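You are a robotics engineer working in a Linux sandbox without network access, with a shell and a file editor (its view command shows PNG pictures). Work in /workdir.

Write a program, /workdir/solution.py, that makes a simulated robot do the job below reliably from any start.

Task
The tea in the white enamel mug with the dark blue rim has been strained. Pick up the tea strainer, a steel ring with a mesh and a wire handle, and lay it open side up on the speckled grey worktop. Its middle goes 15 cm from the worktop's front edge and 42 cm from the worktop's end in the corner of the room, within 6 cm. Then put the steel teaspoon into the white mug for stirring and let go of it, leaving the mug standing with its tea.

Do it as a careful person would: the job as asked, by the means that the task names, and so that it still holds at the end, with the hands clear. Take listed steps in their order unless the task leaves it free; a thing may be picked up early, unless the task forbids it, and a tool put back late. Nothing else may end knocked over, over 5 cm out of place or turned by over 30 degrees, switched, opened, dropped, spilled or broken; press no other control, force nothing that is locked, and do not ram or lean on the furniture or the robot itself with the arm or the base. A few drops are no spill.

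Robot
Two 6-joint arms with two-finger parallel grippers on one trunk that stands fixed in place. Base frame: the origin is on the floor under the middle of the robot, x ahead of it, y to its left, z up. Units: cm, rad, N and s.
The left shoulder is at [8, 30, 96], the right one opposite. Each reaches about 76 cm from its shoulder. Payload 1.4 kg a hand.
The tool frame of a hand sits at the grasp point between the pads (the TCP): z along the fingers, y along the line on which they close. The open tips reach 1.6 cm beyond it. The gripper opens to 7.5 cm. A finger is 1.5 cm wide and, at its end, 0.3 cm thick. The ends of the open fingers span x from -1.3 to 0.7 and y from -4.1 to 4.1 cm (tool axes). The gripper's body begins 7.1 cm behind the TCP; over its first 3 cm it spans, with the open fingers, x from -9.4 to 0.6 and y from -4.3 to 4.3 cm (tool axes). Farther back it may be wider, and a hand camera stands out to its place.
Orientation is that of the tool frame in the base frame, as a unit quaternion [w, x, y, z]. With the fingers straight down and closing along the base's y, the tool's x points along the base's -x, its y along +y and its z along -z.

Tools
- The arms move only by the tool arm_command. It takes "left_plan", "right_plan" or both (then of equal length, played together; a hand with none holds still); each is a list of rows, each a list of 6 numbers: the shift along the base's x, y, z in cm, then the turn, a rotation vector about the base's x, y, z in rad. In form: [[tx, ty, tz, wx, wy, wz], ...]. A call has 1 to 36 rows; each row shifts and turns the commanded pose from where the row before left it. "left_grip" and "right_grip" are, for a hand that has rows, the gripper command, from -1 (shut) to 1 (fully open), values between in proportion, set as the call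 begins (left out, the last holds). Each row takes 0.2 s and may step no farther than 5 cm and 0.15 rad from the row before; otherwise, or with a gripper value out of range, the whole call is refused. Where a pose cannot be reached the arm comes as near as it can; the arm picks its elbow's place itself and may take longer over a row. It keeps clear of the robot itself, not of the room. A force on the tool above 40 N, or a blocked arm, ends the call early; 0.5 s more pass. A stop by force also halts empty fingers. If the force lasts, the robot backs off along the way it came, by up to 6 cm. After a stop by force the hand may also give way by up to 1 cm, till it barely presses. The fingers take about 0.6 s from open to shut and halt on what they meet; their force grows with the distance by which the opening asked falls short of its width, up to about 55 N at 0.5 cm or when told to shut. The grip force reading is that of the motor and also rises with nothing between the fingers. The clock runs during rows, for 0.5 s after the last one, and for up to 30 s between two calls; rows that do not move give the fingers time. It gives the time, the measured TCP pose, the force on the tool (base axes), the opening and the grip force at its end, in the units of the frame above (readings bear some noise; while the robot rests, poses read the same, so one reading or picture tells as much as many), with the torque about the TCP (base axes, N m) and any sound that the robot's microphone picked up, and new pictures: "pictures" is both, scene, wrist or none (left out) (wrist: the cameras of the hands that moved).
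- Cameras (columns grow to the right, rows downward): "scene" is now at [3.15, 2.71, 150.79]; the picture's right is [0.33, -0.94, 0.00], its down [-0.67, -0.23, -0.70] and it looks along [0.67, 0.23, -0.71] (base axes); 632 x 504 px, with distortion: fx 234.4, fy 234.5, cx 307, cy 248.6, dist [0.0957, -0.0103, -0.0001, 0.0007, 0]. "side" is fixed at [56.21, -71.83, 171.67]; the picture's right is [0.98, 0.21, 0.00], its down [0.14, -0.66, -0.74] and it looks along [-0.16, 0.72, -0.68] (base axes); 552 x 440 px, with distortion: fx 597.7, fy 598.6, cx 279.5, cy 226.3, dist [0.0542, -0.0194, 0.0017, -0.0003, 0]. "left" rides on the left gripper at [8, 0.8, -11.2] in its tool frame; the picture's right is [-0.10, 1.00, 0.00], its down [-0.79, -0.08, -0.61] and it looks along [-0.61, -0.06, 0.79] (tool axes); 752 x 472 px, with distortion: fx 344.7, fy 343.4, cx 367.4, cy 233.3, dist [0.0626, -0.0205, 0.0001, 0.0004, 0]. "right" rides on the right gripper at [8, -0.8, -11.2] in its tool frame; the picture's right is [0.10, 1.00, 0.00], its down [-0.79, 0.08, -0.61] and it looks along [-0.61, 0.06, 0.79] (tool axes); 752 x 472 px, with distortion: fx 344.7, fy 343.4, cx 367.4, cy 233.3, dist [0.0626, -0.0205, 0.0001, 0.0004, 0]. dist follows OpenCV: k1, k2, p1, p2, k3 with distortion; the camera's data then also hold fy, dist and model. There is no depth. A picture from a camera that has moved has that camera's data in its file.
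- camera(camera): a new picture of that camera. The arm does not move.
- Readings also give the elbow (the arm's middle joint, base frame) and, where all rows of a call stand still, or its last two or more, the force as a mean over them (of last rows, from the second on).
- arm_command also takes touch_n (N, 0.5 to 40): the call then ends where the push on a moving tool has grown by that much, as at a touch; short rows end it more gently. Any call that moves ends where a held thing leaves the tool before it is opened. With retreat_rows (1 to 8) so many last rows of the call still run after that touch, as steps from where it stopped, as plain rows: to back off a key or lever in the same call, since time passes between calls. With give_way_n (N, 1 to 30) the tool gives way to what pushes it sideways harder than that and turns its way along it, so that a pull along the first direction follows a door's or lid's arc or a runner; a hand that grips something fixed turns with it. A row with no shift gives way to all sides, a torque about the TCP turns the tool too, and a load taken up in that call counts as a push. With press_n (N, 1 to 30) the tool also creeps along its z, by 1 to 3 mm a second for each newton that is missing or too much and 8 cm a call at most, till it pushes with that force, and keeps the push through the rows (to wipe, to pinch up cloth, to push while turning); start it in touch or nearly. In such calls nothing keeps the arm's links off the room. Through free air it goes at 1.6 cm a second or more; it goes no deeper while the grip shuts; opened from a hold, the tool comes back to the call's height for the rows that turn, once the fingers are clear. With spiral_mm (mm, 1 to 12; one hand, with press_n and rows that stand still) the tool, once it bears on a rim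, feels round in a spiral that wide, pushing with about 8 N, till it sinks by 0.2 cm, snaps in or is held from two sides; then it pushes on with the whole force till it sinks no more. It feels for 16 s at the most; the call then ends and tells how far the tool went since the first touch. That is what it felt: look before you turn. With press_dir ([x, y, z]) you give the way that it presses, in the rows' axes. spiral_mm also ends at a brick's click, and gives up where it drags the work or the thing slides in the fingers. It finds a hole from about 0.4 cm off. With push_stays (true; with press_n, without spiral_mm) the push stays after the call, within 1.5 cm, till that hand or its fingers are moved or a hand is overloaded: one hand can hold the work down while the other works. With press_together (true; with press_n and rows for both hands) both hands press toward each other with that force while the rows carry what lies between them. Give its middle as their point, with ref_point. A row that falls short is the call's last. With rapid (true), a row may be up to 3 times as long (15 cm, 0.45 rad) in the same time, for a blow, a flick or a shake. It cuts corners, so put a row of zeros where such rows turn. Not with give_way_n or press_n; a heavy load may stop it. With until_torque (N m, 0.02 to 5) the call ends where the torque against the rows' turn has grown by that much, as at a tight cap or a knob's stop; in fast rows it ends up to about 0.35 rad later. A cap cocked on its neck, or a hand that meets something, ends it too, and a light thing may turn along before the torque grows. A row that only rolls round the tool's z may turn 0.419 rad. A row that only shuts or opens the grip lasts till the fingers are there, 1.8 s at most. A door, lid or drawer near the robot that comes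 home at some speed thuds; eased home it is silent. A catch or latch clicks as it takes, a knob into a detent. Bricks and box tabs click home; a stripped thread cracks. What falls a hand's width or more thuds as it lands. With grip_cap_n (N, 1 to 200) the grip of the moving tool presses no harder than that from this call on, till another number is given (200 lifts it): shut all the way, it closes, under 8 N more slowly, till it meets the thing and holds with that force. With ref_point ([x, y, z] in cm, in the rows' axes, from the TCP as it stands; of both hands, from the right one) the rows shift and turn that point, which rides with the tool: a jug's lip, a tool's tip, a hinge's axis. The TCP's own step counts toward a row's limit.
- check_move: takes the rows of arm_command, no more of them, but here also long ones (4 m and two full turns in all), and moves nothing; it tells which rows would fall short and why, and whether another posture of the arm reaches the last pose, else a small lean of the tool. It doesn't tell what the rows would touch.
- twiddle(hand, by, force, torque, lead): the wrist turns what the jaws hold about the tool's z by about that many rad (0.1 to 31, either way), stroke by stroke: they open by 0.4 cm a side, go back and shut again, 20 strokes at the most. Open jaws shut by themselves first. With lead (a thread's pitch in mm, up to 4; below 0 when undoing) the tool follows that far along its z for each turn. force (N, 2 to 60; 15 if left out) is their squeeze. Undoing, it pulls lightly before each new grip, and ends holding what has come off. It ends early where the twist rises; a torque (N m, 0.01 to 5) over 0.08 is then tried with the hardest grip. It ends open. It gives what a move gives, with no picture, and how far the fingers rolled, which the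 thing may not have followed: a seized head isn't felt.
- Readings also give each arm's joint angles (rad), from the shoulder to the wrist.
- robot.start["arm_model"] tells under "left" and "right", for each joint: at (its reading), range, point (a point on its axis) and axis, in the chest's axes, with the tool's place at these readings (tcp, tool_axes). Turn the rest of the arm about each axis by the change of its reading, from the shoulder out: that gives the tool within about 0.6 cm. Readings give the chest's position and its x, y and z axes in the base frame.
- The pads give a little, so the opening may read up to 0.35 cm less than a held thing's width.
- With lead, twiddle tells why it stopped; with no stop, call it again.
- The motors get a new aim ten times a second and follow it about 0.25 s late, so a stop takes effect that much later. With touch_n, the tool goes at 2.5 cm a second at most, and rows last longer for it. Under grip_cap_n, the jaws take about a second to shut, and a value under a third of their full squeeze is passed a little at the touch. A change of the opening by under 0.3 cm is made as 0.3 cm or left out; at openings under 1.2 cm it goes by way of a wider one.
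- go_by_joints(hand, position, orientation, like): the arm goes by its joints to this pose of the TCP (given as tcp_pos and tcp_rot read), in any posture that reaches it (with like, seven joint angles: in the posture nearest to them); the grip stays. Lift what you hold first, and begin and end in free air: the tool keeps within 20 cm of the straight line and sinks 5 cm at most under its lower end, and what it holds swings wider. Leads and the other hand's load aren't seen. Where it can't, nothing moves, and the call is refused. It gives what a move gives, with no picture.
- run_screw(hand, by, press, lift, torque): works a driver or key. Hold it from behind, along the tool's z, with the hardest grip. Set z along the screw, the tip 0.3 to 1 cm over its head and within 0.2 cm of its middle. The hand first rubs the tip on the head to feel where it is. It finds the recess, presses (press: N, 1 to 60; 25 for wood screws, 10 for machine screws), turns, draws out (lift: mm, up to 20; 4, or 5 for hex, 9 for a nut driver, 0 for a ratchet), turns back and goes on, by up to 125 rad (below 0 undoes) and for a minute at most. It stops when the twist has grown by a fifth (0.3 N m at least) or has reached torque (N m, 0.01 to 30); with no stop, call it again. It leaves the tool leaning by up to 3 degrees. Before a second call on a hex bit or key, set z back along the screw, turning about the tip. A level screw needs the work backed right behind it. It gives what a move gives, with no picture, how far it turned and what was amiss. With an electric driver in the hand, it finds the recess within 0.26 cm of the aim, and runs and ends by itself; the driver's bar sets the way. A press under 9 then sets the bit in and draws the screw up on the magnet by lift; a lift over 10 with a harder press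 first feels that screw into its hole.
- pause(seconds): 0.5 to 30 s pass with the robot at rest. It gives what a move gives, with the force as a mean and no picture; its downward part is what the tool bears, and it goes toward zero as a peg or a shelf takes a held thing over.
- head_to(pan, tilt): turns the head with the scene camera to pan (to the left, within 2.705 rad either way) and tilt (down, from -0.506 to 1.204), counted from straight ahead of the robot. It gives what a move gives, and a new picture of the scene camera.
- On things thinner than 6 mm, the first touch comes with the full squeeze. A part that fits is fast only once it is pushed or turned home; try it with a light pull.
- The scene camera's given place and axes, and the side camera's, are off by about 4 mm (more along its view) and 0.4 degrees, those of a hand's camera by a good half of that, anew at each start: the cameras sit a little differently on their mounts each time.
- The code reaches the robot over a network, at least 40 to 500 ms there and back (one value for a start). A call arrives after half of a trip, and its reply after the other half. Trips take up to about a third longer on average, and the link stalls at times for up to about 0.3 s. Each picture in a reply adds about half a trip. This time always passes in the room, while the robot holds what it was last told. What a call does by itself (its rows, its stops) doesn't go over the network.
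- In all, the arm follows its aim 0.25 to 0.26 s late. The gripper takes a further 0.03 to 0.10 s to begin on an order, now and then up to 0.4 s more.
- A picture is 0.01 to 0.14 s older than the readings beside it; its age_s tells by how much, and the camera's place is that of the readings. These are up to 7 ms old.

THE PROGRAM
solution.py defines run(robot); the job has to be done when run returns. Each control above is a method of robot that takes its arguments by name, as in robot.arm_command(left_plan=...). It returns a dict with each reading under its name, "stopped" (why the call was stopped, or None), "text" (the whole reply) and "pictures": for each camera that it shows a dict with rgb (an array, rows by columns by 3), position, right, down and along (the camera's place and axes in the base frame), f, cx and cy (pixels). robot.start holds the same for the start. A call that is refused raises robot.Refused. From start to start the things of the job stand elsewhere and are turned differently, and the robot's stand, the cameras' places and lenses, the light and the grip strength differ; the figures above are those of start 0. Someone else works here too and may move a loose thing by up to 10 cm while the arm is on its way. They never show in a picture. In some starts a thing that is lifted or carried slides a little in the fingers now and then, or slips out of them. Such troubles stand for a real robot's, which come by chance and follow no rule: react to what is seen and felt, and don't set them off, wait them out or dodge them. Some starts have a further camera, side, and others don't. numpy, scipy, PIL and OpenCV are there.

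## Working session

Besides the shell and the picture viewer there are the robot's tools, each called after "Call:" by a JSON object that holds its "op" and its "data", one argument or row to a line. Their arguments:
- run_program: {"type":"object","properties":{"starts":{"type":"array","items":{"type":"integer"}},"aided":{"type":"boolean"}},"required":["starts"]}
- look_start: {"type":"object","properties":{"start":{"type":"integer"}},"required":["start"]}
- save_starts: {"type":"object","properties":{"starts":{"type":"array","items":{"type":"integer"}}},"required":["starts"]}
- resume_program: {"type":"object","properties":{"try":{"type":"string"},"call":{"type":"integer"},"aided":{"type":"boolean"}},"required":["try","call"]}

Start 0 reads:
time: 0.0
left_tcp_pos: [30.57, 30.16, 103.31]
left_tcp_rot: [0.001, 0.001, 1.0, 0.003]
left_force: [-0.5, -0.5, 0.0]
left_torque: [0.01, -0.01, 0.0]
left_opening: 7.5
left_grip_force: 0.2
left_joint angles: [-0.002, 0.084, 0.0, 1.525, 1.531, 1.576, -0.003]
left_elbow: [10.21, 30.01, 122.31]
right_tcp_pos: [23.69, -46.33, 103.47]
right_tcp_rot: [0.0, 0.003, 1.0, -0.005]
right_force: [-0.2, -0.6, 0.1]
right_torque: [0.0, 0.0, 0.04]
right_opening: 7.5
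right_grip_force: 0.1
right_joint angles: [-0.632, 0.023, 0.0, 1.585, 1.527, 1.58, -0.627]
right_elbow: [8.12, -31.51, 122.39]
chest position: [0.02, -0.0, 96.0]
chest axes: [[1.0, 0.0, 0.0], [0.0, 1.0, 0.0], [0.0, 0.0, 1.0]]
head pan, tilt: [0.337, 0.789]
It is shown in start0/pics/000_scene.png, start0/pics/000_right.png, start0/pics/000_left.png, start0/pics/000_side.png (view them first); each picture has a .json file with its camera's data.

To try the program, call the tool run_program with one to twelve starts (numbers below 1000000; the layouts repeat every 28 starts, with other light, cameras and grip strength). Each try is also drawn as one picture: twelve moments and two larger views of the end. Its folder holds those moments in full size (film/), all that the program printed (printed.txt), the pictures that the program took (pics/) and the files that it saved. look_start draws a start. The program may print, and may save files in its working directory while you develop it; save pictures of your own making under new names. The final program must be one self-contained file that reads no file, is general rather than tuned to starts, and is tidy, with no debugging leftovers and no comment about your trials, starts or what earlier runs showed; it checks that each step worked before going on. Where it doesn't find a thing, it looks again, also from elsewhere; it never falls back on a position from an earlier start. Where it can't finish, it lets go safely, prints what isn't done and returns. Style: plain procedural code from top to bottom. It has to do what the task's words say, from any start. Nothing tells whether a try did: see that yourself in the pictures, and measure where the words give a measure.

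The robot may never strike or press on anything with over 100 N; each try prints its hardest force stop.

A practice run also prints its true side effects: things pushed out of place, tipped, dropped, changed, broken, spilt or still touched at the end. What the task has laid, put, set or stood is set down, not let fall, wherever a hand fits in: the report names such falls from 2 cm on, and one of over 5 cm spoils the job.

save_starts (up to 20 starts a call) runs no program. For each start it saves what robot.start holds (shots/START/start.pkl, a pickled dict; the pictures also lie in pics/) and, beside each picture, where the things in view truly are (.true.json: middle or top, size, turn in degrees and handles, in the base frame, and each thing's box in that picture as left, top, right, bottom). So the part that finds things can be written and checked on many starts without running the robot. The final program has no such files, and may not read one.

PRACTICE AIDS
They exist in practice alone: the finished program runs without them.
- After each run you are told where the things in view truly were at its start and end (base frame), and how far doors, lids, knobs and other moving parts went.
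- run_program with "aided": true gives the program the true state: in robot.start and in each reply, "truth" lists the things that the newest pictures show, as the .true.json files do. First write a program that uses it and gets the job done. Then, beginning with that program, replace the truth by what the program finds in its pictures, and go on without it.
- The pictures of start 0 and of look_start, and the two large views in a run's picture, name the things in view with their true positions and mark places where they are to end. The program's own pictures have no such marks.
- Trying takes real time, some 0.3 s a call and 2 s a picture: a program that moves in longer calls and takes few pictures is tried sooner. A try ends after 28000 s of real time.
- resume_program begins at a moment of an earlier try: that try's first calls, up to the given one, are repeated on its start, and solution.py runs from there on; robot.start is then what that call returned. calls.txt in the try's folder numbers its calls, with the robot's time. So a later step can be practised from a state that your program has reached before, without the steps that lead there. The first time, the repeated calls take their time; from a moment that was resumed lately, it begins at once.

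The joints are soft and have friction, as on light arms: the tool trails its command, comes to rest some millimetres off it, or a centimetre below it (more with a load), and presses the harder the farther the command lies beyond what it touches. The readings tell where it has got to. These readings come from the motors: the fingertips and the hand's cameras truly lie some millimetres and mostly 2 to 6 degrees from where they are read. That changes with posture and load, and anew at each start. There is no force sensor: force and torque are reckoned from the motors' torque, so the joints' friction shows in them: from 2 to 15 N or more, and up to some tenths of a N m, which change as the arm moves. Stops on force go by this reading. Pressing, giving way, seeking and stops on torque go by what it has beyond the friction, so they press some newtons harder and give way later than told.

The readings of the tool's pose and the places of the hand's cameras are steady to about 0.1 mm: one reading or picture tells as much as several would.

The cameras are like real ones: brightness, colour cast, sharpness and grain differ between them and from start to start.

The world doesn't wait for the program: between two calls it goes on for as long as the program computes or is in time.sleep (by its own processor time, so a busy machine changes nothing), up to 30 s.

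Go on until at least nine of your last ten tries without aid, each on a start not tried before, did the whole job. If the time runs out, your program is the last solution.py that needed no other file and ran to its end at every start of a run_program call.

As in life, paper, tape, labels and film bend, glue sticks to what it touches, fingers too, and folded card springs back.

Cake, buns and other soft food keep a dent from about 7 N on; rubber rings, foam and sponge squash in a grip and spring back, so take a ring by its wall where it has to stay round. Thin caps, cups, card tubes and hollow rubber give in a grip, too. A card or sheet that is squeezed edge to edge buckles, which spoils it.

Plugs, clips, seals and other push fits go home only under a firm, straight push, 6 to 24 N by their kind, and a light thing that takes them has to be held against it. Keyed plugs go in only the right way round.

```bash
cd /workdir && ls -laR . | head -50 && cat start0/pics/*.json; nproc; free -g; python3 -c "import cv2, numpy, scipy; print(cv2.__version__, numpy.__version__, scipy.__version__)"; python3 --version
```

```text
.:
total 16
drwxr-xr-x  4 agent agent 4096 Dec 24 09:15 .
drwxr-xr-x 22 root  root  4096 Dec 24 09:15 ..
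drwxr-xr-x  2 agent agent 4096 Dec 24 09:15 pics
drwxr-xr-x  3 agent agent 4096 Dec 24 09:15 start0

./pics:
total 8
drwxr-xr-x 2 agent agent 4096 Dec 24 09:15 .
drwxr-xr-x 4 agent agent 4096 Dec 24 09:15 ..

./start0:
total 12
drwxr-xr-x 3 agent agent 4096 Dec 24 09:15 .
drwxr-xr-x 4 agent agent 4096 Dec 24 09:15 ..
drwxr-xr-x 2 agent agent 4096 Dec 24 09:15 pics

./start0/pics:
total 1900
drwxr-xr-x 2 agent agent   4096 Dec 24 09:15 .
drwxr-xr-x 3 agent agent   4096 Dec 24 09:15 ..
-rw-r--r-- 1 agent agent    274 Jan  1  1970 000_left.json
-rw-r--r-- 1 agent agent 521005 Jan  1  1970 000_left.png
-rw-r--r-- 1 agent agent    275 Jan  1  1970 000_right.json
-rw-r--r-- 1 agent agent 529437 Jan  1  1970 000_right.png
-rw-r--r-- 1 agent agent    270 Jan  1  1970 000_scene.json
-rw-r--r-- 1 agent agent 491710 Jan  1  1970 000_scene.png
-rw-r--r-- 1 agent agent    274 Jan  1  1970 000_side.json
-rw-r--r-- 1 agent agent 364637 Jan  1  1970 000_side.png
{"position": [22.49, 30.86, 114.41], "right": [0.101, 0.9948, 0.0065], "down": [0.7858, -0.0838, 0.6127], "along": [0.6101, -0.0569, -0.7903], "f": 344.7, "cx": 367.4, "cy": 233.3, "fy": 343.4, "dist": [0.0626, -0.0205, 0.0001, 0.0004, 0], "model": "radial", "age_s": 0.041}{"position": [15.63, -47.05, 114.58], "right": [-0.0903, 0.9959, -0.0089], "down": [0.7876, 0.077, 0.6113], "along": [0.6095, 0.0482, -0.7913], "f": 344.7, "cx": 367.4, "cy": 233.3, "fy": 343.4, "dist": [0.0626, -0.0205, 0.0001, 0.0004, 0], "model": "radial", "age_s": 0.039}{"position": [3.15, 2.71, 150.79], "right": [0.3298, -0.944, 0.0], "down": [-0.67, -0.2341, -0.7045], "along": [0.6651, 0.2324, -0.7097], "f": 234.4, "cx": 307.0, "cy": 248.6, "fy": 234.5, "dist": [0.0957, -0.0103, -0.0001, 0.0007, 0], "model": "radial", "age_s": 0.039}{"position": [56.21,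 -71.83, 171.67], "right": [0.9771, 0.2127, 0.0], "down": [0.144, -0.6614, -0.7361], "along": [-0.1566, 0.7192, -0.6769], "f": 597.7, "cx": 279.5, "cy": 226.3, "fy": 598.6, "dist": [0.0542, -0.0194, 0.0017, -0.0003, 0], "model": "radial", "age_s": 0.119}2
               total        used        free      shared  buff/cache   available
Mem:               3           0           3           0           0           3
Swap:              0           0           0
4.12.0 2.3.5 1.16.1
Python 3.13.15
```

View /workdir/start0/pics/000_scene.png

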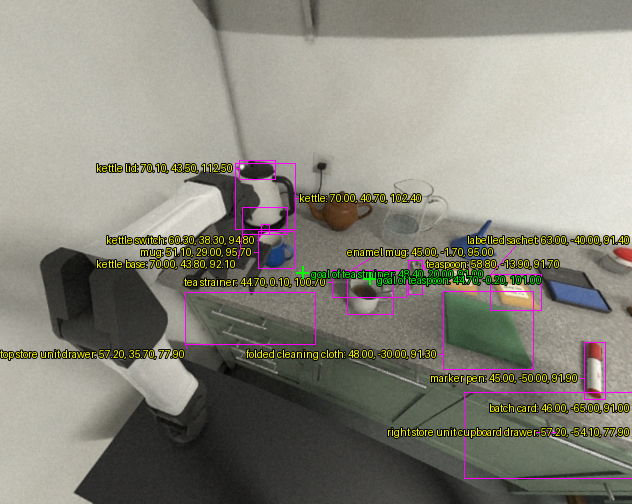

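View /workdir/start0/pics/000_right.png

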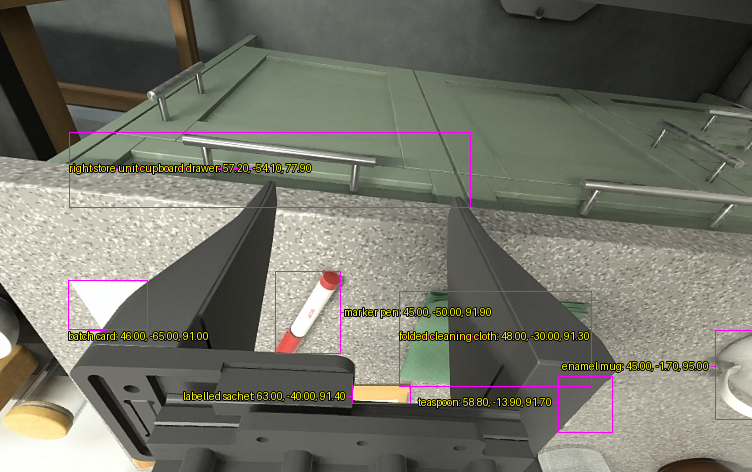

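View /workdir/start0/pics/000_left.png

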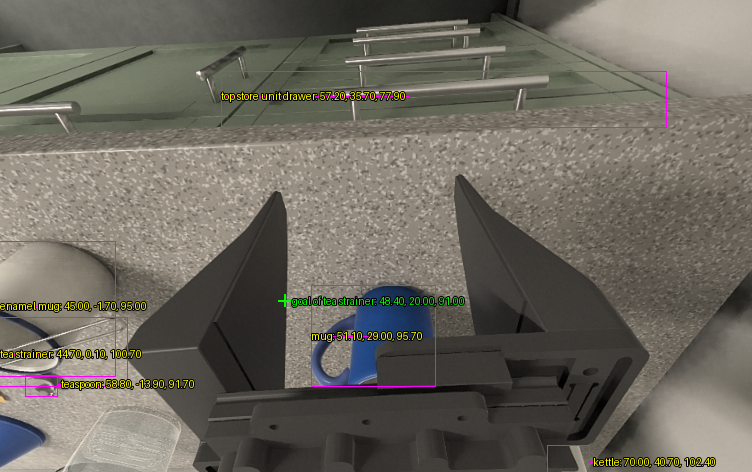

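View /workdir/start0/pics/000_side.png

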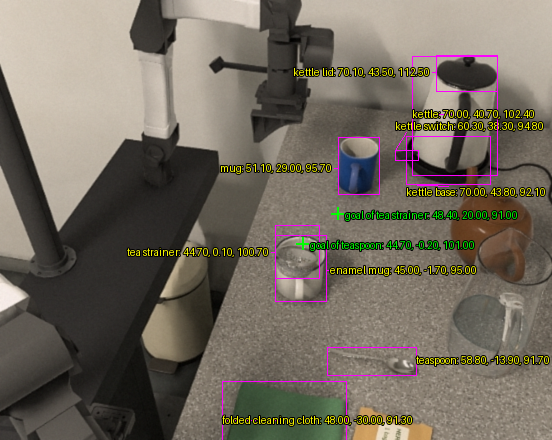

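Call:
{"op": "save_starts", "data": {
  "starts": [0,1,2,3,4,5,6,7,8,9,10,11,12,13]
}}

```text
shots/0: start.pkl, pics/000_scene.true.json, pics/000_right.true.json, pics/000_left.true.json, pics/000_side.true.json
shots/1: start.pkl, pics/000_scene.true.json, pics/000_right.true.json, pics/000_left.true.json, pics/000_side.true.json
shots/2: start.pkl, pics/000_scene.true.json, pics/000_right.true.json, pics/000_left.true.json, pics/000_side.true.json
shots/3: start.pkl, pics/000_scene.true.json, pics/000_right.true.json, pics/000_left.true.json, pics/000_side.true.json
shots/4: start.pkl, pics/000_scene.true.json, pics/000_right.true.json, pics/000_left.true.json, pics/000_side.true.json
shots/5: start.pkl, pics/000_scene.true.json, pics/000_right.true.json, pics/000_left.true.json, pics/000_side.true.json
shots/6: start.pkl, pics/000_scene.true.json, pics/000_right.true.json, pics/000_left.true.json, pics/000_side.true.json
shots/7: start.pkl, pics/000_scene.true.json, pics/000_right.true.json, pics/000_left.true.json, pics/000_side.true.json
shots/8: start.pkl, pics/000_scene.true.json, pics/000_right.true.json, pics/000_left.true.json, pics/000_side.true.json
shots/9: start.pkl, pics/000_scene.true.json, pics/000_right.true.json, pics/000_left.true.json, pics/000_side.true.json
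shots/10: start.pkl, pics/000_scene.true.json, pics/000_right.true.json, pics/000_left.true.json, pics/000_side.true.json
shots/11: start.pkl, pics/000_scene.true.json, pics/000_right.true.json, pics/000_left.true.json, pics/000_side.true.json
shots/12: start.pkl, pics/000_scene.true.json, pics/000_right.true.json, pics/000_left.true.json, pics/000_side.true.json
shots/13: start.pkl, pics/000_scene.true.json, pics/000_right.true.json, pics/000_left.true.json, pics/000_side.true.json
```

```bash
cd /workdir && ls -R shots/0 shots/1; for f in shots/0/pics/*.true.json; do echo $f; cat $f; echo; done; python3 -c "
import pickle
d=pickle.load(open('shots/0/start.pkl','rb'))
for k,v in d.items():
    if k=='pictures':
        for c,p in v.items(): print(c,{a:(b if a!='rgb' else b.shape) for a,b in p.items()})
    else: print(k,repr(v))
"
```

```text
shots/0:
pics
start.pkl

shots/0/pics:
000_left.json
000_left.png
000_left.true.json
000_right.json
000_right.png
000_right.true.json
000_scene.json
000_scene.png
000_scene.true.json
000_side.json
000_side.png
000_side.true.json

shots/1:
pics
start.pkl

shots/1/pics:
000_left.json
000_left.png
000_left.true.json
000_right.json
000_right.png
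000_right.true.json
000_scene.json
000_scene.png
000_scene.true.json
000_side.json
000_side.png
000_side.true.json
shots/0/pics/000_left.true.json
{"time_s": 0.0, "things": [{"name": "tea strainer", "centre": [44.7, 0.1, 100.7], "size": [18.4, 6.5, 4.7], "yaw": -90.0, "tilt": 8, "foot_top_z": [97.0, 104.4], "handles": [[44.7, 4.0, 99.2]], "box": [-26, 317, 127, 386]}, {"name": "store unit worktop", "top": [63.4, -8.0, 91.0], "size": [139.2, 59.6], "yaw": -90.0}, {"name": "teaspoon", "centre": [58.8, -13.9, 91.7], "size": [14.0, 2.9, 1.4], "yaw": -7.0, "tilt": 0, "foot_top_z": [91.0, 92.4], "handles": [[56.9, -13.7, 91.7]], "box": [25, 375, 57, 396]}, {"name": "enamel mug", "centre": [45.0, -1.7, 95.0], "size": [11.8, 8.6, 8.0], "yaw": -80.0, "tilt": 0, "foot_top_z": [91.0, 99.0], "handles": [[45.9, -7.2, 96.1]], "box": [-26, 241, 115, 376]}, {"name": "mug", "centre": [51.1, 29.0, 95.7], "size": [11.6, 7.8, 9.5], "yaw": -90.0, "tilt": 0, "foot_top_z": [91.0, 100.5], "handles": [[51.1, 23.6, 96.5]], "box": [311, 285, 435, 386]}, {"name": "marker pen", "centre": [45.0, -50.0, 91.9], "size": [13.5, 2.0, 1.8], "yaw": -20.0, "tilt": 0, "foot_top_z": [91.0, 92.8]}, {"name": "folded cleaning cloth", "centre": [48.0, -30.0, 91.3], "corners": [[56.1, -38.1, 91.1], [55.9, -22.2, 91.1], [39.9, -21.8, 91.1], [40.2, -37.9, 91.1]], "top_z": 92.4, "own_corners": [[39.9, -21.8, 91.1], [39.8, -22.5, 91.3], [40.3, -22.4, 91.4], [40.6, -22.1, 91.6]], "lies_open": 0.26}, {"name": "batch card", "centre": [46.0, -65.0, 91.0], "corners": [[50.2, -71.1, 91.0], [49.3, -58.4, 91.0], [41.8, -58.9, 91.0], [42.7, -71.6, 91.0]], "top_z": 91.0, "own_corners": [[41.8, -58.9, 91.0], [42.7, -71.6, 91.0], [50.2, -71.1, 91.0], [49.3, -58.4, 91.0]], "lies_open": 1.0}, {"name": "kettle switch", "centre": [60.3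, 38.3, 94.8], "handles": [[59.9, 38.0, 95.2]], "moves": "turns", "axis": [0.5, -0.87, 0.0], "pivot": [63.7, 40.2, 94.8], "now": 0.0, "shut_open": [0.0, 14.0]}, {"name": "top store unit drawer", "centre": [57.2, 35.7, 77.9], "handles": [[32.6, 35.7, 79.6]], "moves": "slides", "axis": [-1.0, 0.0, 0.0], "now": 0.0, "shut_open": [0.0, 47.5], "box": [221, 71, 666, 127]}, {"name": "kettle", "centre": [70.0, 40.7, 102.4], "size": [21.9, 15.6, 19.6], "yaw": -90.0, "tilt": 0, "foot_top_z": [92.6, 112.2], "handles": [[70.0, 31.3, 103.9]], "box": [547, 445, 589, 478]}, {"name": "labelled sachet", "centre": [63.0, -40.0, 91.4], "corners": [[68.8, -43.3, 91.4], [67.6, -35.2, 91.4], [57.3, -36.7, 91.4], [58.4, -44.8, 91.4]], "top_z": 91.8}, {"name": "kettle lid", "centre": [70.1, 43.5, 112.5], "handles": [[70.0, 45.1, 114.8]], "moves": "turns", "axis": [1.0, 0.0, 0.0], "pivot": [70.0, 37.6, 112.5], "now": -0.0, "shut_open": [0.0, 82.0]}, {"name": "right store unit cupboard drawer", "centre": [57.2, -54.1, 77.9], "handles": [[32.6, -54.1, 79.6]], "moves": "slides", "axis": [-1.0, 0.0, 0.0], "now": 0.0, "shut_open": [0.0, 47.5]}, {"name": "kettle base", "centre": [70.0, 43.8, 92.1], "size": [17.9, 17.9, 2.3], "yaw": -90.0, "tilt": 0, "foot_top_z": [91.0, 93.3]}]}
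shots/0/pics/000_right.true.json
{"time_s": 0.0, "things": [{"name": "tea strainer", "centre": [44.7, 0.1, 100.7], "size": [18.4, 6.5, 4.7], "yaw": -90.0, "tilt": 8, "foot_top_z": [97.0, 104.4], "handles": [[44.7, 4.0, 99.2]]}, {"name": "store unit worktop", "top": [63.4, -8.0, 91.0], "size": [139.2, 59.6], "yaw": -90.0}, {"name": "teaspoon", "centre": [58.8, -13.9, 91.7], "size": [14.0, 2.9, 1.4], "yaw": -7.0, "tilt": 0, "foot_top_z": [91.0, 92.4], "handles": [[56.9, -13.7, 91.7]], "box": [558, 376, 612, 432]}, {"name": "enamel mug", "centre": [45.0, -1.7, 95.0], "size": [11.8, 8.6, 8.0], "yaw": -80.0, "tilt": 0, "foot_top_z": [91.0, 99.0], "handles": [[45.9, -7.2, 96.1]], "box": [715, 330, 762, 419]}, {"name": "mug", "centre": [51.1, 29.0, 95.7], "size": [11.6, 7.8, 9.5], "yaw": -90.0, "tilt": 0, "foot_top_z": [91.0, 100.5], "handles": [[51.1, 23.6, 96.5]]}, {"name": "marker pen", "centre": [45.0, -50.0, 91.9], "size": [13.5, 2.0, 1.8], "yaw": -20.0, "tilt": 0, "foot_top_z": [91.0, 92.8], "box": [275, 271, 340, 353]}, {"name": "folded cleaning cloth", "centre": [48.0, -30.0, 91.3], "corners": [[56.1, -38.1, 91.1], [55.9, -22.2, 91.1], [39.9, -21.8, 91.1], [40.2, -37.9, 91.1]], "top_z": 92.4, "own_corners": [[39.9, -21.8, 91.1], [39.8, -22.5, 91.3], [40.3, -22.4, 91.4], [40.6, -22.1, 91.6]], "lies_open": 0.26, "box": [399, 291, 591, 386]}, {"name": "batch card", "centre": [46.0, -65.0, 91.0], "corners": [[50.2, -71.1, 91.0], [49.3, -58.4, 91.0], [41.8, -58.9, 91.0], [42.7, -71.6, 91.0]], "top_z": 91.0, "own_corners": [[41.8, -58.9, 91.0], [42.7, -71.6, 91.0], [50.2, -71.1, 91.0], [49.3, -58.4, 91.0]], "lies_open": 1.0, "box": [68, 280, 147, 329]}, {"name": "kettle switch", "centre": [60.3, 38.3, 94.8], "handles": [[59.9, 38.0, 95.2]], "moves": "turns", "axis": [0.5, -0.87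, 0.0], "pivot": [63.7, 40.2, 94.8], "now": 0.0, "shut_open": [0.0, 14.0]}, {"name": "top store unit drawer", "centre": [57.2, 35.7, 77.9], "handles": [[32.6, 35.7, 79.6]], "moves": "slides", "axis": [-1.0, 0.0, 0.0], "now": 0.0, "shut_open": [0.0, 47.5]}, {"name": "kettle", "centre": [70.0, 40.7, 102.4], "size": [21.9, 15.6, 19.6], "yaw": -90.0, "tilt": 0, "foot_top_z": [92.6, 112.2], "handles": [[70.0, 31.3, 103.9]]}, {"name": "labelled sachet", "centre": [63.0, -40.0, 91.4], "corners": [[68.8, -43.3, 91.4], [67.6, -35.2, 91.4], [57.3, -36.7, 91.4], [58.4, -44.8, 91.4]], "top_z": 91.8, "box": [352, 385, 410, 403]}, {"name": "kettle lid", "centre": [70.1, 43.5, 112.5], "handles": [[70.0, 45.1, 114.8]], "moves": "turns", "axis": [1.0, 0.0, 0.0], "pivot": [70.0, 37.6, 112.5], "now": -0.0, "shut_open": [0.0, 82.0]}, {"name": "right store unit cupboard drawer", "centre": [57.2, -54.1, 77.9], "handles": [[32.6, -54.1, 79.6]], "moves": "slides", "axis": [-1.0, 0.0, 0.0], "now": 0.0, "shut_open": [0.0, 47.5], "box": [69, 132, 470, 207]}, {"name": "kettle base", "centre": [70.0, 43.8, 92.1], "size": [17.9, 17.9, 2.3], "yaw": -90.0, "tilt": 0, "foot_top_z": [91.0, 93.3]}]}
shots/0/pics/000_scene.true.json
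{"time_s": 0.0, "things": [{"name": "tea strainer", "centre": [44.7, 0.1, 100.7], "size": [18.4, 6.5, 4.7], "yaw": -90.0, "tilt": 8, "foot_top_z": [97.0, 104.4], "handles": [[44.7, 4.0, 99.2]], "box": [332, 270, 406, 297]}, {"name": "store unit worktop", "top": [63.4, -8.0, 91.0], "size": [139.2, 59.6], "yaw": -90.0}, {"name": "teaspoon", "centre": [58.8, -13.9, 91.7], "size": [14.0, 2.9, 1.4], "yaw": -7.0, "tilt": 0, "foot_top_z": [91.0, 92.4], "handles": [[56.9, -13.7, 91.7]], "box": [408, 260, 422, 294]}, {"name": "enamel mug", "centre": [45.0, -1.7, 95.0], "size": [11.8, 8.6, 8.0], "yaw": -80.0, "tilt": 0, "foot_top_z": [91.0, 99.0], "handles": [[45.9, -7.2, 96.1]], "box": [347, 272, 393, 314]}, {"name": "mug", "centre": [51.1, 29.0, 95.7], "size": [11.6, 7.8, 9.5], "yaw": -90.0, "tilt": 0, "foot_top_z": [91.0, 100.5], "handles": [[51.1, 23.6, 96.5]], "box": [258, 231, 294, 268]}, {"name": "marker pen", "centre": [45.0, -50.0, 91.9], "size": [13.5, 2.0, 1.8], "yaw": -20.0, "tilt": 0, "foot_top_z": [91.0, 92.8], "box": [584, 342, 605, 399]}, {"name": "folded cleaning cloth", "centre": [48.0, -30.0, 91.3], "corners": [[56.1, -38.1, 91.1], [55.9, -22.2, 91.1], [39.9, -21.8, 91.1], [40.2, -37.9, 91.1]], "top_z": 92.4, "own_corners": [[39.9, -21.8, 91.1], [39.8, -22.5, 91.3], [40.3, -22.4, 91.4], [40.6, -22.1, 91.6]], "lies_open": 0.26, "box": [443, 291, 533, 369]}, {"name": "batch card", "centre": [46.0, -65.0, 91.0], "corners": [[50.2, -71.1, 91.0], [49.3, -58.4, 91.0], [41.8, -58.9, 91.0], [42.7, -71.6, 91.0]], "top_z": 91.0, "own_corners": [[41.8, -58.9, 91.0], [42.7, -71.6, 91.0], [50.2, -71.1, 91.0], [49.3, -58.4, 91.0]], "lies_open": 1.0, "box": [635, 365, 644, 380]}, {"name": "kettle switch", "centre": [60.3, 38.3, 94.8], "handles": [[59.9, 38.0, 95.2]], "moves":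 "turns", "axis": [0.5, -0.87, 0.0], "pivot": [63.7, 40.2, 94.8], "now": 0.0, "shut_open": [0.0, 14.0], "box": [261, 224, 269, 234]}, {"name": "top store unit drawer", "centre": [57.2, 35.7, 77.9], "handles": [[32.6, 35.7, 79.6]], "moves": "slides", "axis": [-1.0, 0.0, 0.0], "now": 0.0, "shut_open": [0.0, 47.5], "box": [185, 292, 315, 344]}, {"name": "kettle", "centre": [70.0, 40.7, 102.4], "size": [21.9, 15.6, 19.6], "yaw": -90.0, "tilt": 0, "foot_top_z": [92.6, 112.2], "handles": [[70.0, 31.3, 103.9]], "box": [235, 163, 295, 229]}, {"name": "labelled sachet", "centre": [63.0, -40.0, 91.4], "corners": [[68.8, -43.3, 91.4], [67.6, -35.2, 91.4], [57.3, -36.7, 91.4], [58.4, -44.8, 91.4]], "top_z": 91.8, "box": [490, 274, 541, 310]}, {"name": "kettle lid", "centre": [70.1, 43.5, 112.5], "handles": [[70.0, 45.1, 114.8]], "moves": "turns", "axis": [1.0, 0.0, 0.0], "pivot": [70.0, 37.6, 112.5], "now": -0.0, "shut_open": [0.0, 82.0], "box": [239, 160, 275, 179]}, {"name": "right store unit cupboard drawer", "centre": [57.2, -54.1, 77.9], "handles": [[32.6, -54.1, 79.6]], "moves": "slides", "axis": [-1.0, 0.0, 0.0], "now": 0.0, "shut_open": [0.0, 47.5], "box": [464, 392, 652, 478]}, {"name": "kettle base", "centre": [70.0, 43.8, 92.1], "size": [17.9, 17.9, 2.3], "yaw": -90.0, "tilt": 0, "foot_top_z": [91.0, 93.3], "box": [242, 207, 287, 234]}]}
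shots/0/pics/000_side.true.json
{"time_s": 0.0, "things": [{"name": "tea strainer", "centre": [44.7, 0.1, 100.7], "size": [18.4, 6.5, 4.7], "yaw": -90.0, "tilt": 8, "foot_top_z": [97.0, 104.4], "handles": [[44.7, 4.0, 99.2]], "box": [275, 225, 319, 278]}, {"name": "store unit worktop", "top": [63.4, -8.0, 91.0], "size": [139.2, 59.6], "yaw": -90.0}, {"name": "teaspoon", "centre": [58.8, -13.9, 91.7], "size": [14.0, 2.9, 1.4], "yaw": -7.0, "tilt": 0, "foot_top_z": [91.0, 92.4], "handles": [[56.9, -13.7, 91.7]], "box": [327, 347, 416, 375]}, {"name": "enamel mug", "centre": [45.0, -1.7, 95.0], "size": [11.8, 8.6, 8.0], "yaw": -80.0, "tilt": 0, "foot_top_z": [91.0, 99.0], "handles": [[45.9, -7.2, 96.1]], "box": [275, 235, 326, 301]}, {"name": "mug", "centre": [51.1, 29.0, 95.7], "size": [11.6, 7.8, 9.5], "yaw": -90.0, "tilt": 0, "foot_top_z": [91.0, 100.5], "handles": [[51.1, 23.6, 96.5]], "box": [338, 137, 379, 194]}, {"name": "marker pen", "centre": [45.0, -50.0, 91.9], "size": [13.5, 2.0, 1.8], "yaw": -20.0, "tilt": 0, "foot_top_z": [91.0, 92.8]}, {"name": "folded cleaning cloth", "centre": [48.0, -30.0, 91.3], "corners": [[56.1, -38.1, 91.1], [55.9, -22.2, 91.1], [39.9, -21.8, 91.1], [40.2, -37.9, 91.1]], "top_z": 92.4, "own_corners": [[39.9, -21.8, 91.1], [39.8, -22.5, 91.3], [40.3, -22.4, 91.4], [40.6, -22.1, 91.6]], "lies_open": 0.26, "box": [222, 381, 346, 455]}, {"name": "batch card", "centre": [46.0, -65.0, 91.0], "corners": [[50.2, -71.1, 91.0], [49.3, -58.4, 91.0], [41.8, -58.9, 91.0], [42.7, -71.6, 91.0]], "top_z": 91.0, "own_corners": [[41.8, -58.9, 91.0], [42.7, -71.6, 91.0], [50.2, -71.1, 91.0], [49.3, -58.4, 91.0]], "lies_open": 1.0}, {"name": "kettle switch", "centre": [60.3, 38.3, 94.8], "handles": [[59.9, 38.0, 95.2]], "moves": "turns", "axis": [0.5, -0.87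, 0.0], "pivot": [63.7, 40.2, 94.8], "now": 0.0, "shut_open": [0.0, 14.0], "box": [395, 150, 418, 160]}, {"name": "top store unit drawer", "centre": [57.2, 35.7, 77.9], "handles": [[32.6, 35.7, 79.6]], "moves": "slides", "axis": [-1.0, 0.0, 0.0], "now": 0.0, "shut_open": [0.0, 47.5]}, {"name": "kettle", "centre": [70.0, 40.7, 102.4], "size": [21.9, 15.6, 19.6], "yaw": -90.0, "tilt": 0, "foot_top_z": [92.6, 112.2], "handles": [[70.0, 31.3, 103.9]], "box": [412, 56, 497, 175]}, {"name": "labelled sachet", "centre": [63.0, -40.0, 91.4], "corners": [[68.8, -43.3, 91.4], [67.6, -35.2, 91.4], [57.3, -36.7, 91.4], [58.4, -44.8, 91.4]], "top_z": 91.8}, {"name": "kettle lid", "centre": [70.1, 43.5, 112.5], "handles": [[70.0, 45.1, 114.8]], "moves": "turns", "axis": [1.0, 0.0, 0.0], "pivot": [70.0, 37.6, 112.5], "now": -0.0, "shut_open": [0.0, 82.0], "box": [436, 55, 497, 91]}, {"name": "right store unit cupboard drawer", "centre": [57.2, -54.1, 77.9], "handles": [[32.6, -54.1, 79.6]], "moves": "slides", "axis": [-1.0, 0.0, 0.0], "now": 0.0, "shut_open": [0.0, 47.5]}, {"name": "kettle base", "centre": [70.0, 43.8, 92.1], "size": [17.9, 17.9, 2.3], "yaw": -90.0, "tilt": 0, "foot_top_z": [91.0, 93.3], "box": [406, 136, 490, 184]}]}
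stopped None
text 'time: 0.0\nleft_tcp_pos: [30.57, 30.16, 103.31]\nleft_tcp_rot: [0.001, 0.001, 1.0, 0.003]\nleft_force: [-0.5, -0.5, 0.0]\nleft_torque: [0.01, -0.01, 0.0]\nleft_opening: 7.5\nleft_grip_force: 0.2\nleft_joint angles: [-0.002, 0.084, 0.0, 1.525, 1.531, 1.576, -0.003]\nleft_elbow: [10.21, 30.01, 122.31]\nright_tcp_pos: [23.69, -46.33, 103.47]\nright_tcp_rot: [0.0, 0.003, 1.0, -0.005]\nright_force: [-0.2, -0.6, 0.1]\nright_torque: [0.0, 0.0, 0.04]\nright_opening: 7.5\nright_grip_force: 0.1\nright_joint angles: [-0.632, 0.023, 0.0, 1.585, 1.527, 1.58, -0.627]\nright_elbow: [8.12, -31.51, 122.39]\nchest position: [0.02, -0.0, 96.0]\nchest axes: [[1.0, 0.0, 0.0], [0.0, 1.0, 0.0], [0.0, 0.0, 1.0]]\nhead pan, tilt: [0.337, 0.789]'
time 0.0
left_tcp_pos [30.57, 30.16, 103.31]
left_tcp_rot [0.001, 0.001, 1.0, 0.003]
left_force [-0.5, -0.5, 0.0]
left_torque [0.01, -0.01, 0.0]
left_opening 7.5
left_grip_force 0.2
left_joint angles [-0.002, 0.084, 0.0, 1.525, 1.531, 1.576, -0.003]
left_elbow [10.21, 30.01, 122.31]
right_tcp_pos [23.69, -46.33, 103.47]
right_tcp_rot [0.0, 0.003, 1.0, -0.005]
right_force [-0.2, -0.6, 0.1]
right_torque [0.0, 0.0, 0.04]
right_opening 7.5
right_grip_force 0.1
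right_joint angles [-0.632, 0.023, 0.0, 1.585, 1.527, 1.58, -0.627]
right_elbow [8.12, -31.51, 122.39]
chest position [0.02, -0.0, 96.0]
chest axes [[1.0, 0.0, 0.0], [0.0, 1.0, 0.0], [0.0, 0.0, 1.0]]
head pan, tilt [0.337, 0.789]
scene {'position': array([  3.15,   2.71, 150.79]), 'right': array([ 0.3298, -0.944 ,  0.    ]), 'down': array([-0.67  , -0.2341, -0.7045]), 'along': array([ 0.6651,  0.2324, -0.7097]), 'f': 234.4, 'cx': 307.0, 'cy': 248.6, 'fy': 234.5, 'dist': array([ 0.0957, -0.0103, -0.0001,  0.0007,  0.    ]), 'model': 'radial', 'age_s': 0.039, 'rgb': (504, 632, 3)}
right {'position': array([ 15.63, -47.05, 114.58]), 'right': array([-0.0903,  0.9959, -0.0089]), 'down': array([0.7876, 0.077 , 0.6113]), 'along': array([ 0.6095,  0.0482, -0.7913]), 'f': 344.7, 'cx': 367.4, 'cy': 233.3, 'fy': 343.4, 'dist': array([ 0.0626, -0.0205,  0.0001,  0.0004,  0.    ]), 'model': 'radial', 'age_s': 0.039, 'rgb': (472, 752, 3)}
left {'position': array([ 22.49,  30.86, 114.41]), 'right': array([0.101 , 0.9948, 0.0065]), 'down': array([ 0.7858, -0.0838,  0.6127]), 'along': array([ 0.6101, -0.0569, -0.7903]), 'f': 344.7, 'cx': 367.4, 'cy': 233.3, 'fy': 343.4, 'dist': array([ 0.0626, -0.0205,  0.0001,  0.0004,  0.    ]), 'model': 'radial', 'age_s': 0.041, 'rgb': (472, 752, 3)}
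side {'position': array([ 56.21, -71.83, 171.67]), 'right': array([0.9771, 0.2127, 0.    ]), 'down': array([ 0.144 , -0.6614, -0.7361]), 'along': array([-0.1566,  0.7192, -0.6769]), 'f': 597.7, 'cx': 279.5, 'cy': 226.3, 'fy': 598.6, 'dist': array([ 0.0542, -0.0194,  0.0017, -0.0003,  0.    ]), 'model': 'radial', 'age_s': 0.119, 'rgb': (440, 552, 3)}
arm_model {'left': {'at': [-0.00192, 0.08378, 0.0, 1.52559, 1.53048, 1.57603, -0.00384], 'range': [[-2.58309, 3.01942], [-1.53589, 2.05949], [0.0, 0.0], [0.03491, 3.05433], [-1.53589, 1.53589], [0.03491, 3.10669], [-2.05949, 2.05949]], 'point': [[6.0, 30.0, -4.09], [8.0, 30.0, 0.0], [8.0, 30.0, 0.0], [10.21, 30.01, 26.31], [34.92, 30.05, 31.36], [38.88, 30.06, 23.97], [34.94, 30.07, 20.43]], 'axis': [[0.0, 0.0, -1.0], [-0.0019, 1.0, 0.0], [0.0, 0.0, 0.0], [-0.0019, 1.0, 0.0], [-0.0019, 1.0, 0.0], [1.0, 0.0019, 0.0018], [-0.0018, -0.0052, 1.0]], 'slides': [False, False, False, False, False, False, False], 'tcp': [30.56, 30.15, 7.32], 'tool_axes': [[-1.0, 0.002, -0.0018], [0.002, 1.0, 0.0053], [0.0018, 0.0052, -1.0]]}, 'right': {'at': [-0.63233, 0.02339, 0.0, 1.58406, 1.52786, 1.57882, -0.62675], 'range': [[-2.58309, 3.01942], [-1.53589, 2.05949], [0.0, 0.0], [0.03491, 3.05433], [-1.53589, 1.53589], [0.03491, 3.10669], [-2.05949, 2.05949]], 'point': [[6.0, -30.0, -4.09], [7.61, -31.18, 0.0], [7.61, -31.18, 0.0], [8.11, -31.54, 26.39], [28.04, -46.15, 31.49], [31.26, -48.51, 24.12], [28.08, -46.21, 20.56]], 'axis': [[0.0, 0.0, 1.0], [0.5911, 0.8066, 0.0], [0.0, 0.0, 0.0], [0.5911, 0.8066, 0.0], [0.5911, 0.8066, 0.0], [-0.8066, 0.591, -0.0063], [0.0003, -0.0103, -0.9999]], 'slides': [False, False, False, False, False, False, False], 'tcp': [23.68, -46.32, 7.46], 'tool_axes': [[-1.0, 0.0056, -0.0004], [0.0056, 0.9999, -0.0102], [0.0003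, -0.0103, -0.9999]]}}
```

Call:
{"op": "save_starts", "data": {
  "starts": [14,15,16,17,18,19,20,21,22,23,24,25,26,27]
}}

```text
shots/14: start.pkl, pics/000_scene.true.json, pics/000_right.true.json, pics/000_left.true.json, pics/000_side.true.json
shots/15: start.pkl, pics/000_scene.true.json, pics/000_right.true.json, pics/000_left.true.json, pics/000_side.true.json
shots/16: start.pkl, pics/000_scene.true.json, pics/000_right.true.json, pics/000_left.true.json, pics/000_side.true.json
shots/17: start.pkl, pics/000_scene.true.json, pics/000_right.true.json, pics/000_left.true.json, pics/000_side.true.json
shots/18: start.pkl, pics/000_scene.true.json, pics/000_right.true.json, pics/000_left.true.json, pics/000_side.true.json
shots/19: start.pkl, pics/000_scene.true.json, pics/000_right.true.json, pics/000_left.true.json, pics/000_side.true.json
shots/20: start.pkl, pics/000_scene.true.json, pics/000_right.true.json, pics/000_left.true.json, pics/000_side.true.json
shots/21: start.pkl, pics/000_scene.true.json, pics/000_right.true.json, pics/000_left.true.json, pics/000_side.true.json
shots/22: start.pkl, pics/000_scene.true.json, pics/000_right.true.json, pics/000_left.true.json, pics/000_side.true.json
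shots/23: start.pkl, pics/000_scene.true.json, pics/000_right.true.json, pics/000_left.true.json, pics/000_side.true.json
shots/24: start.pkl, pics/000_scene.true.json, pics/000_right.true.json, pics/000_left.true.json, pics/000_side.true.json
shots/25: start.pkl, pics/000_scene.true.json, pics/000_right.true.json, pics/000_left.true.json, pics/000_side.true.json
shots/26: start.pkl, pics/000_scene.true.json, pics/000_right.true.json, pics/000_left.true.json, pics/000_side.true.json
shots/27: start.pkl, pics/000_scene.true.json, pics/000_right.true.json, pics/000_left.true.json, pics/000_side.true.json
```

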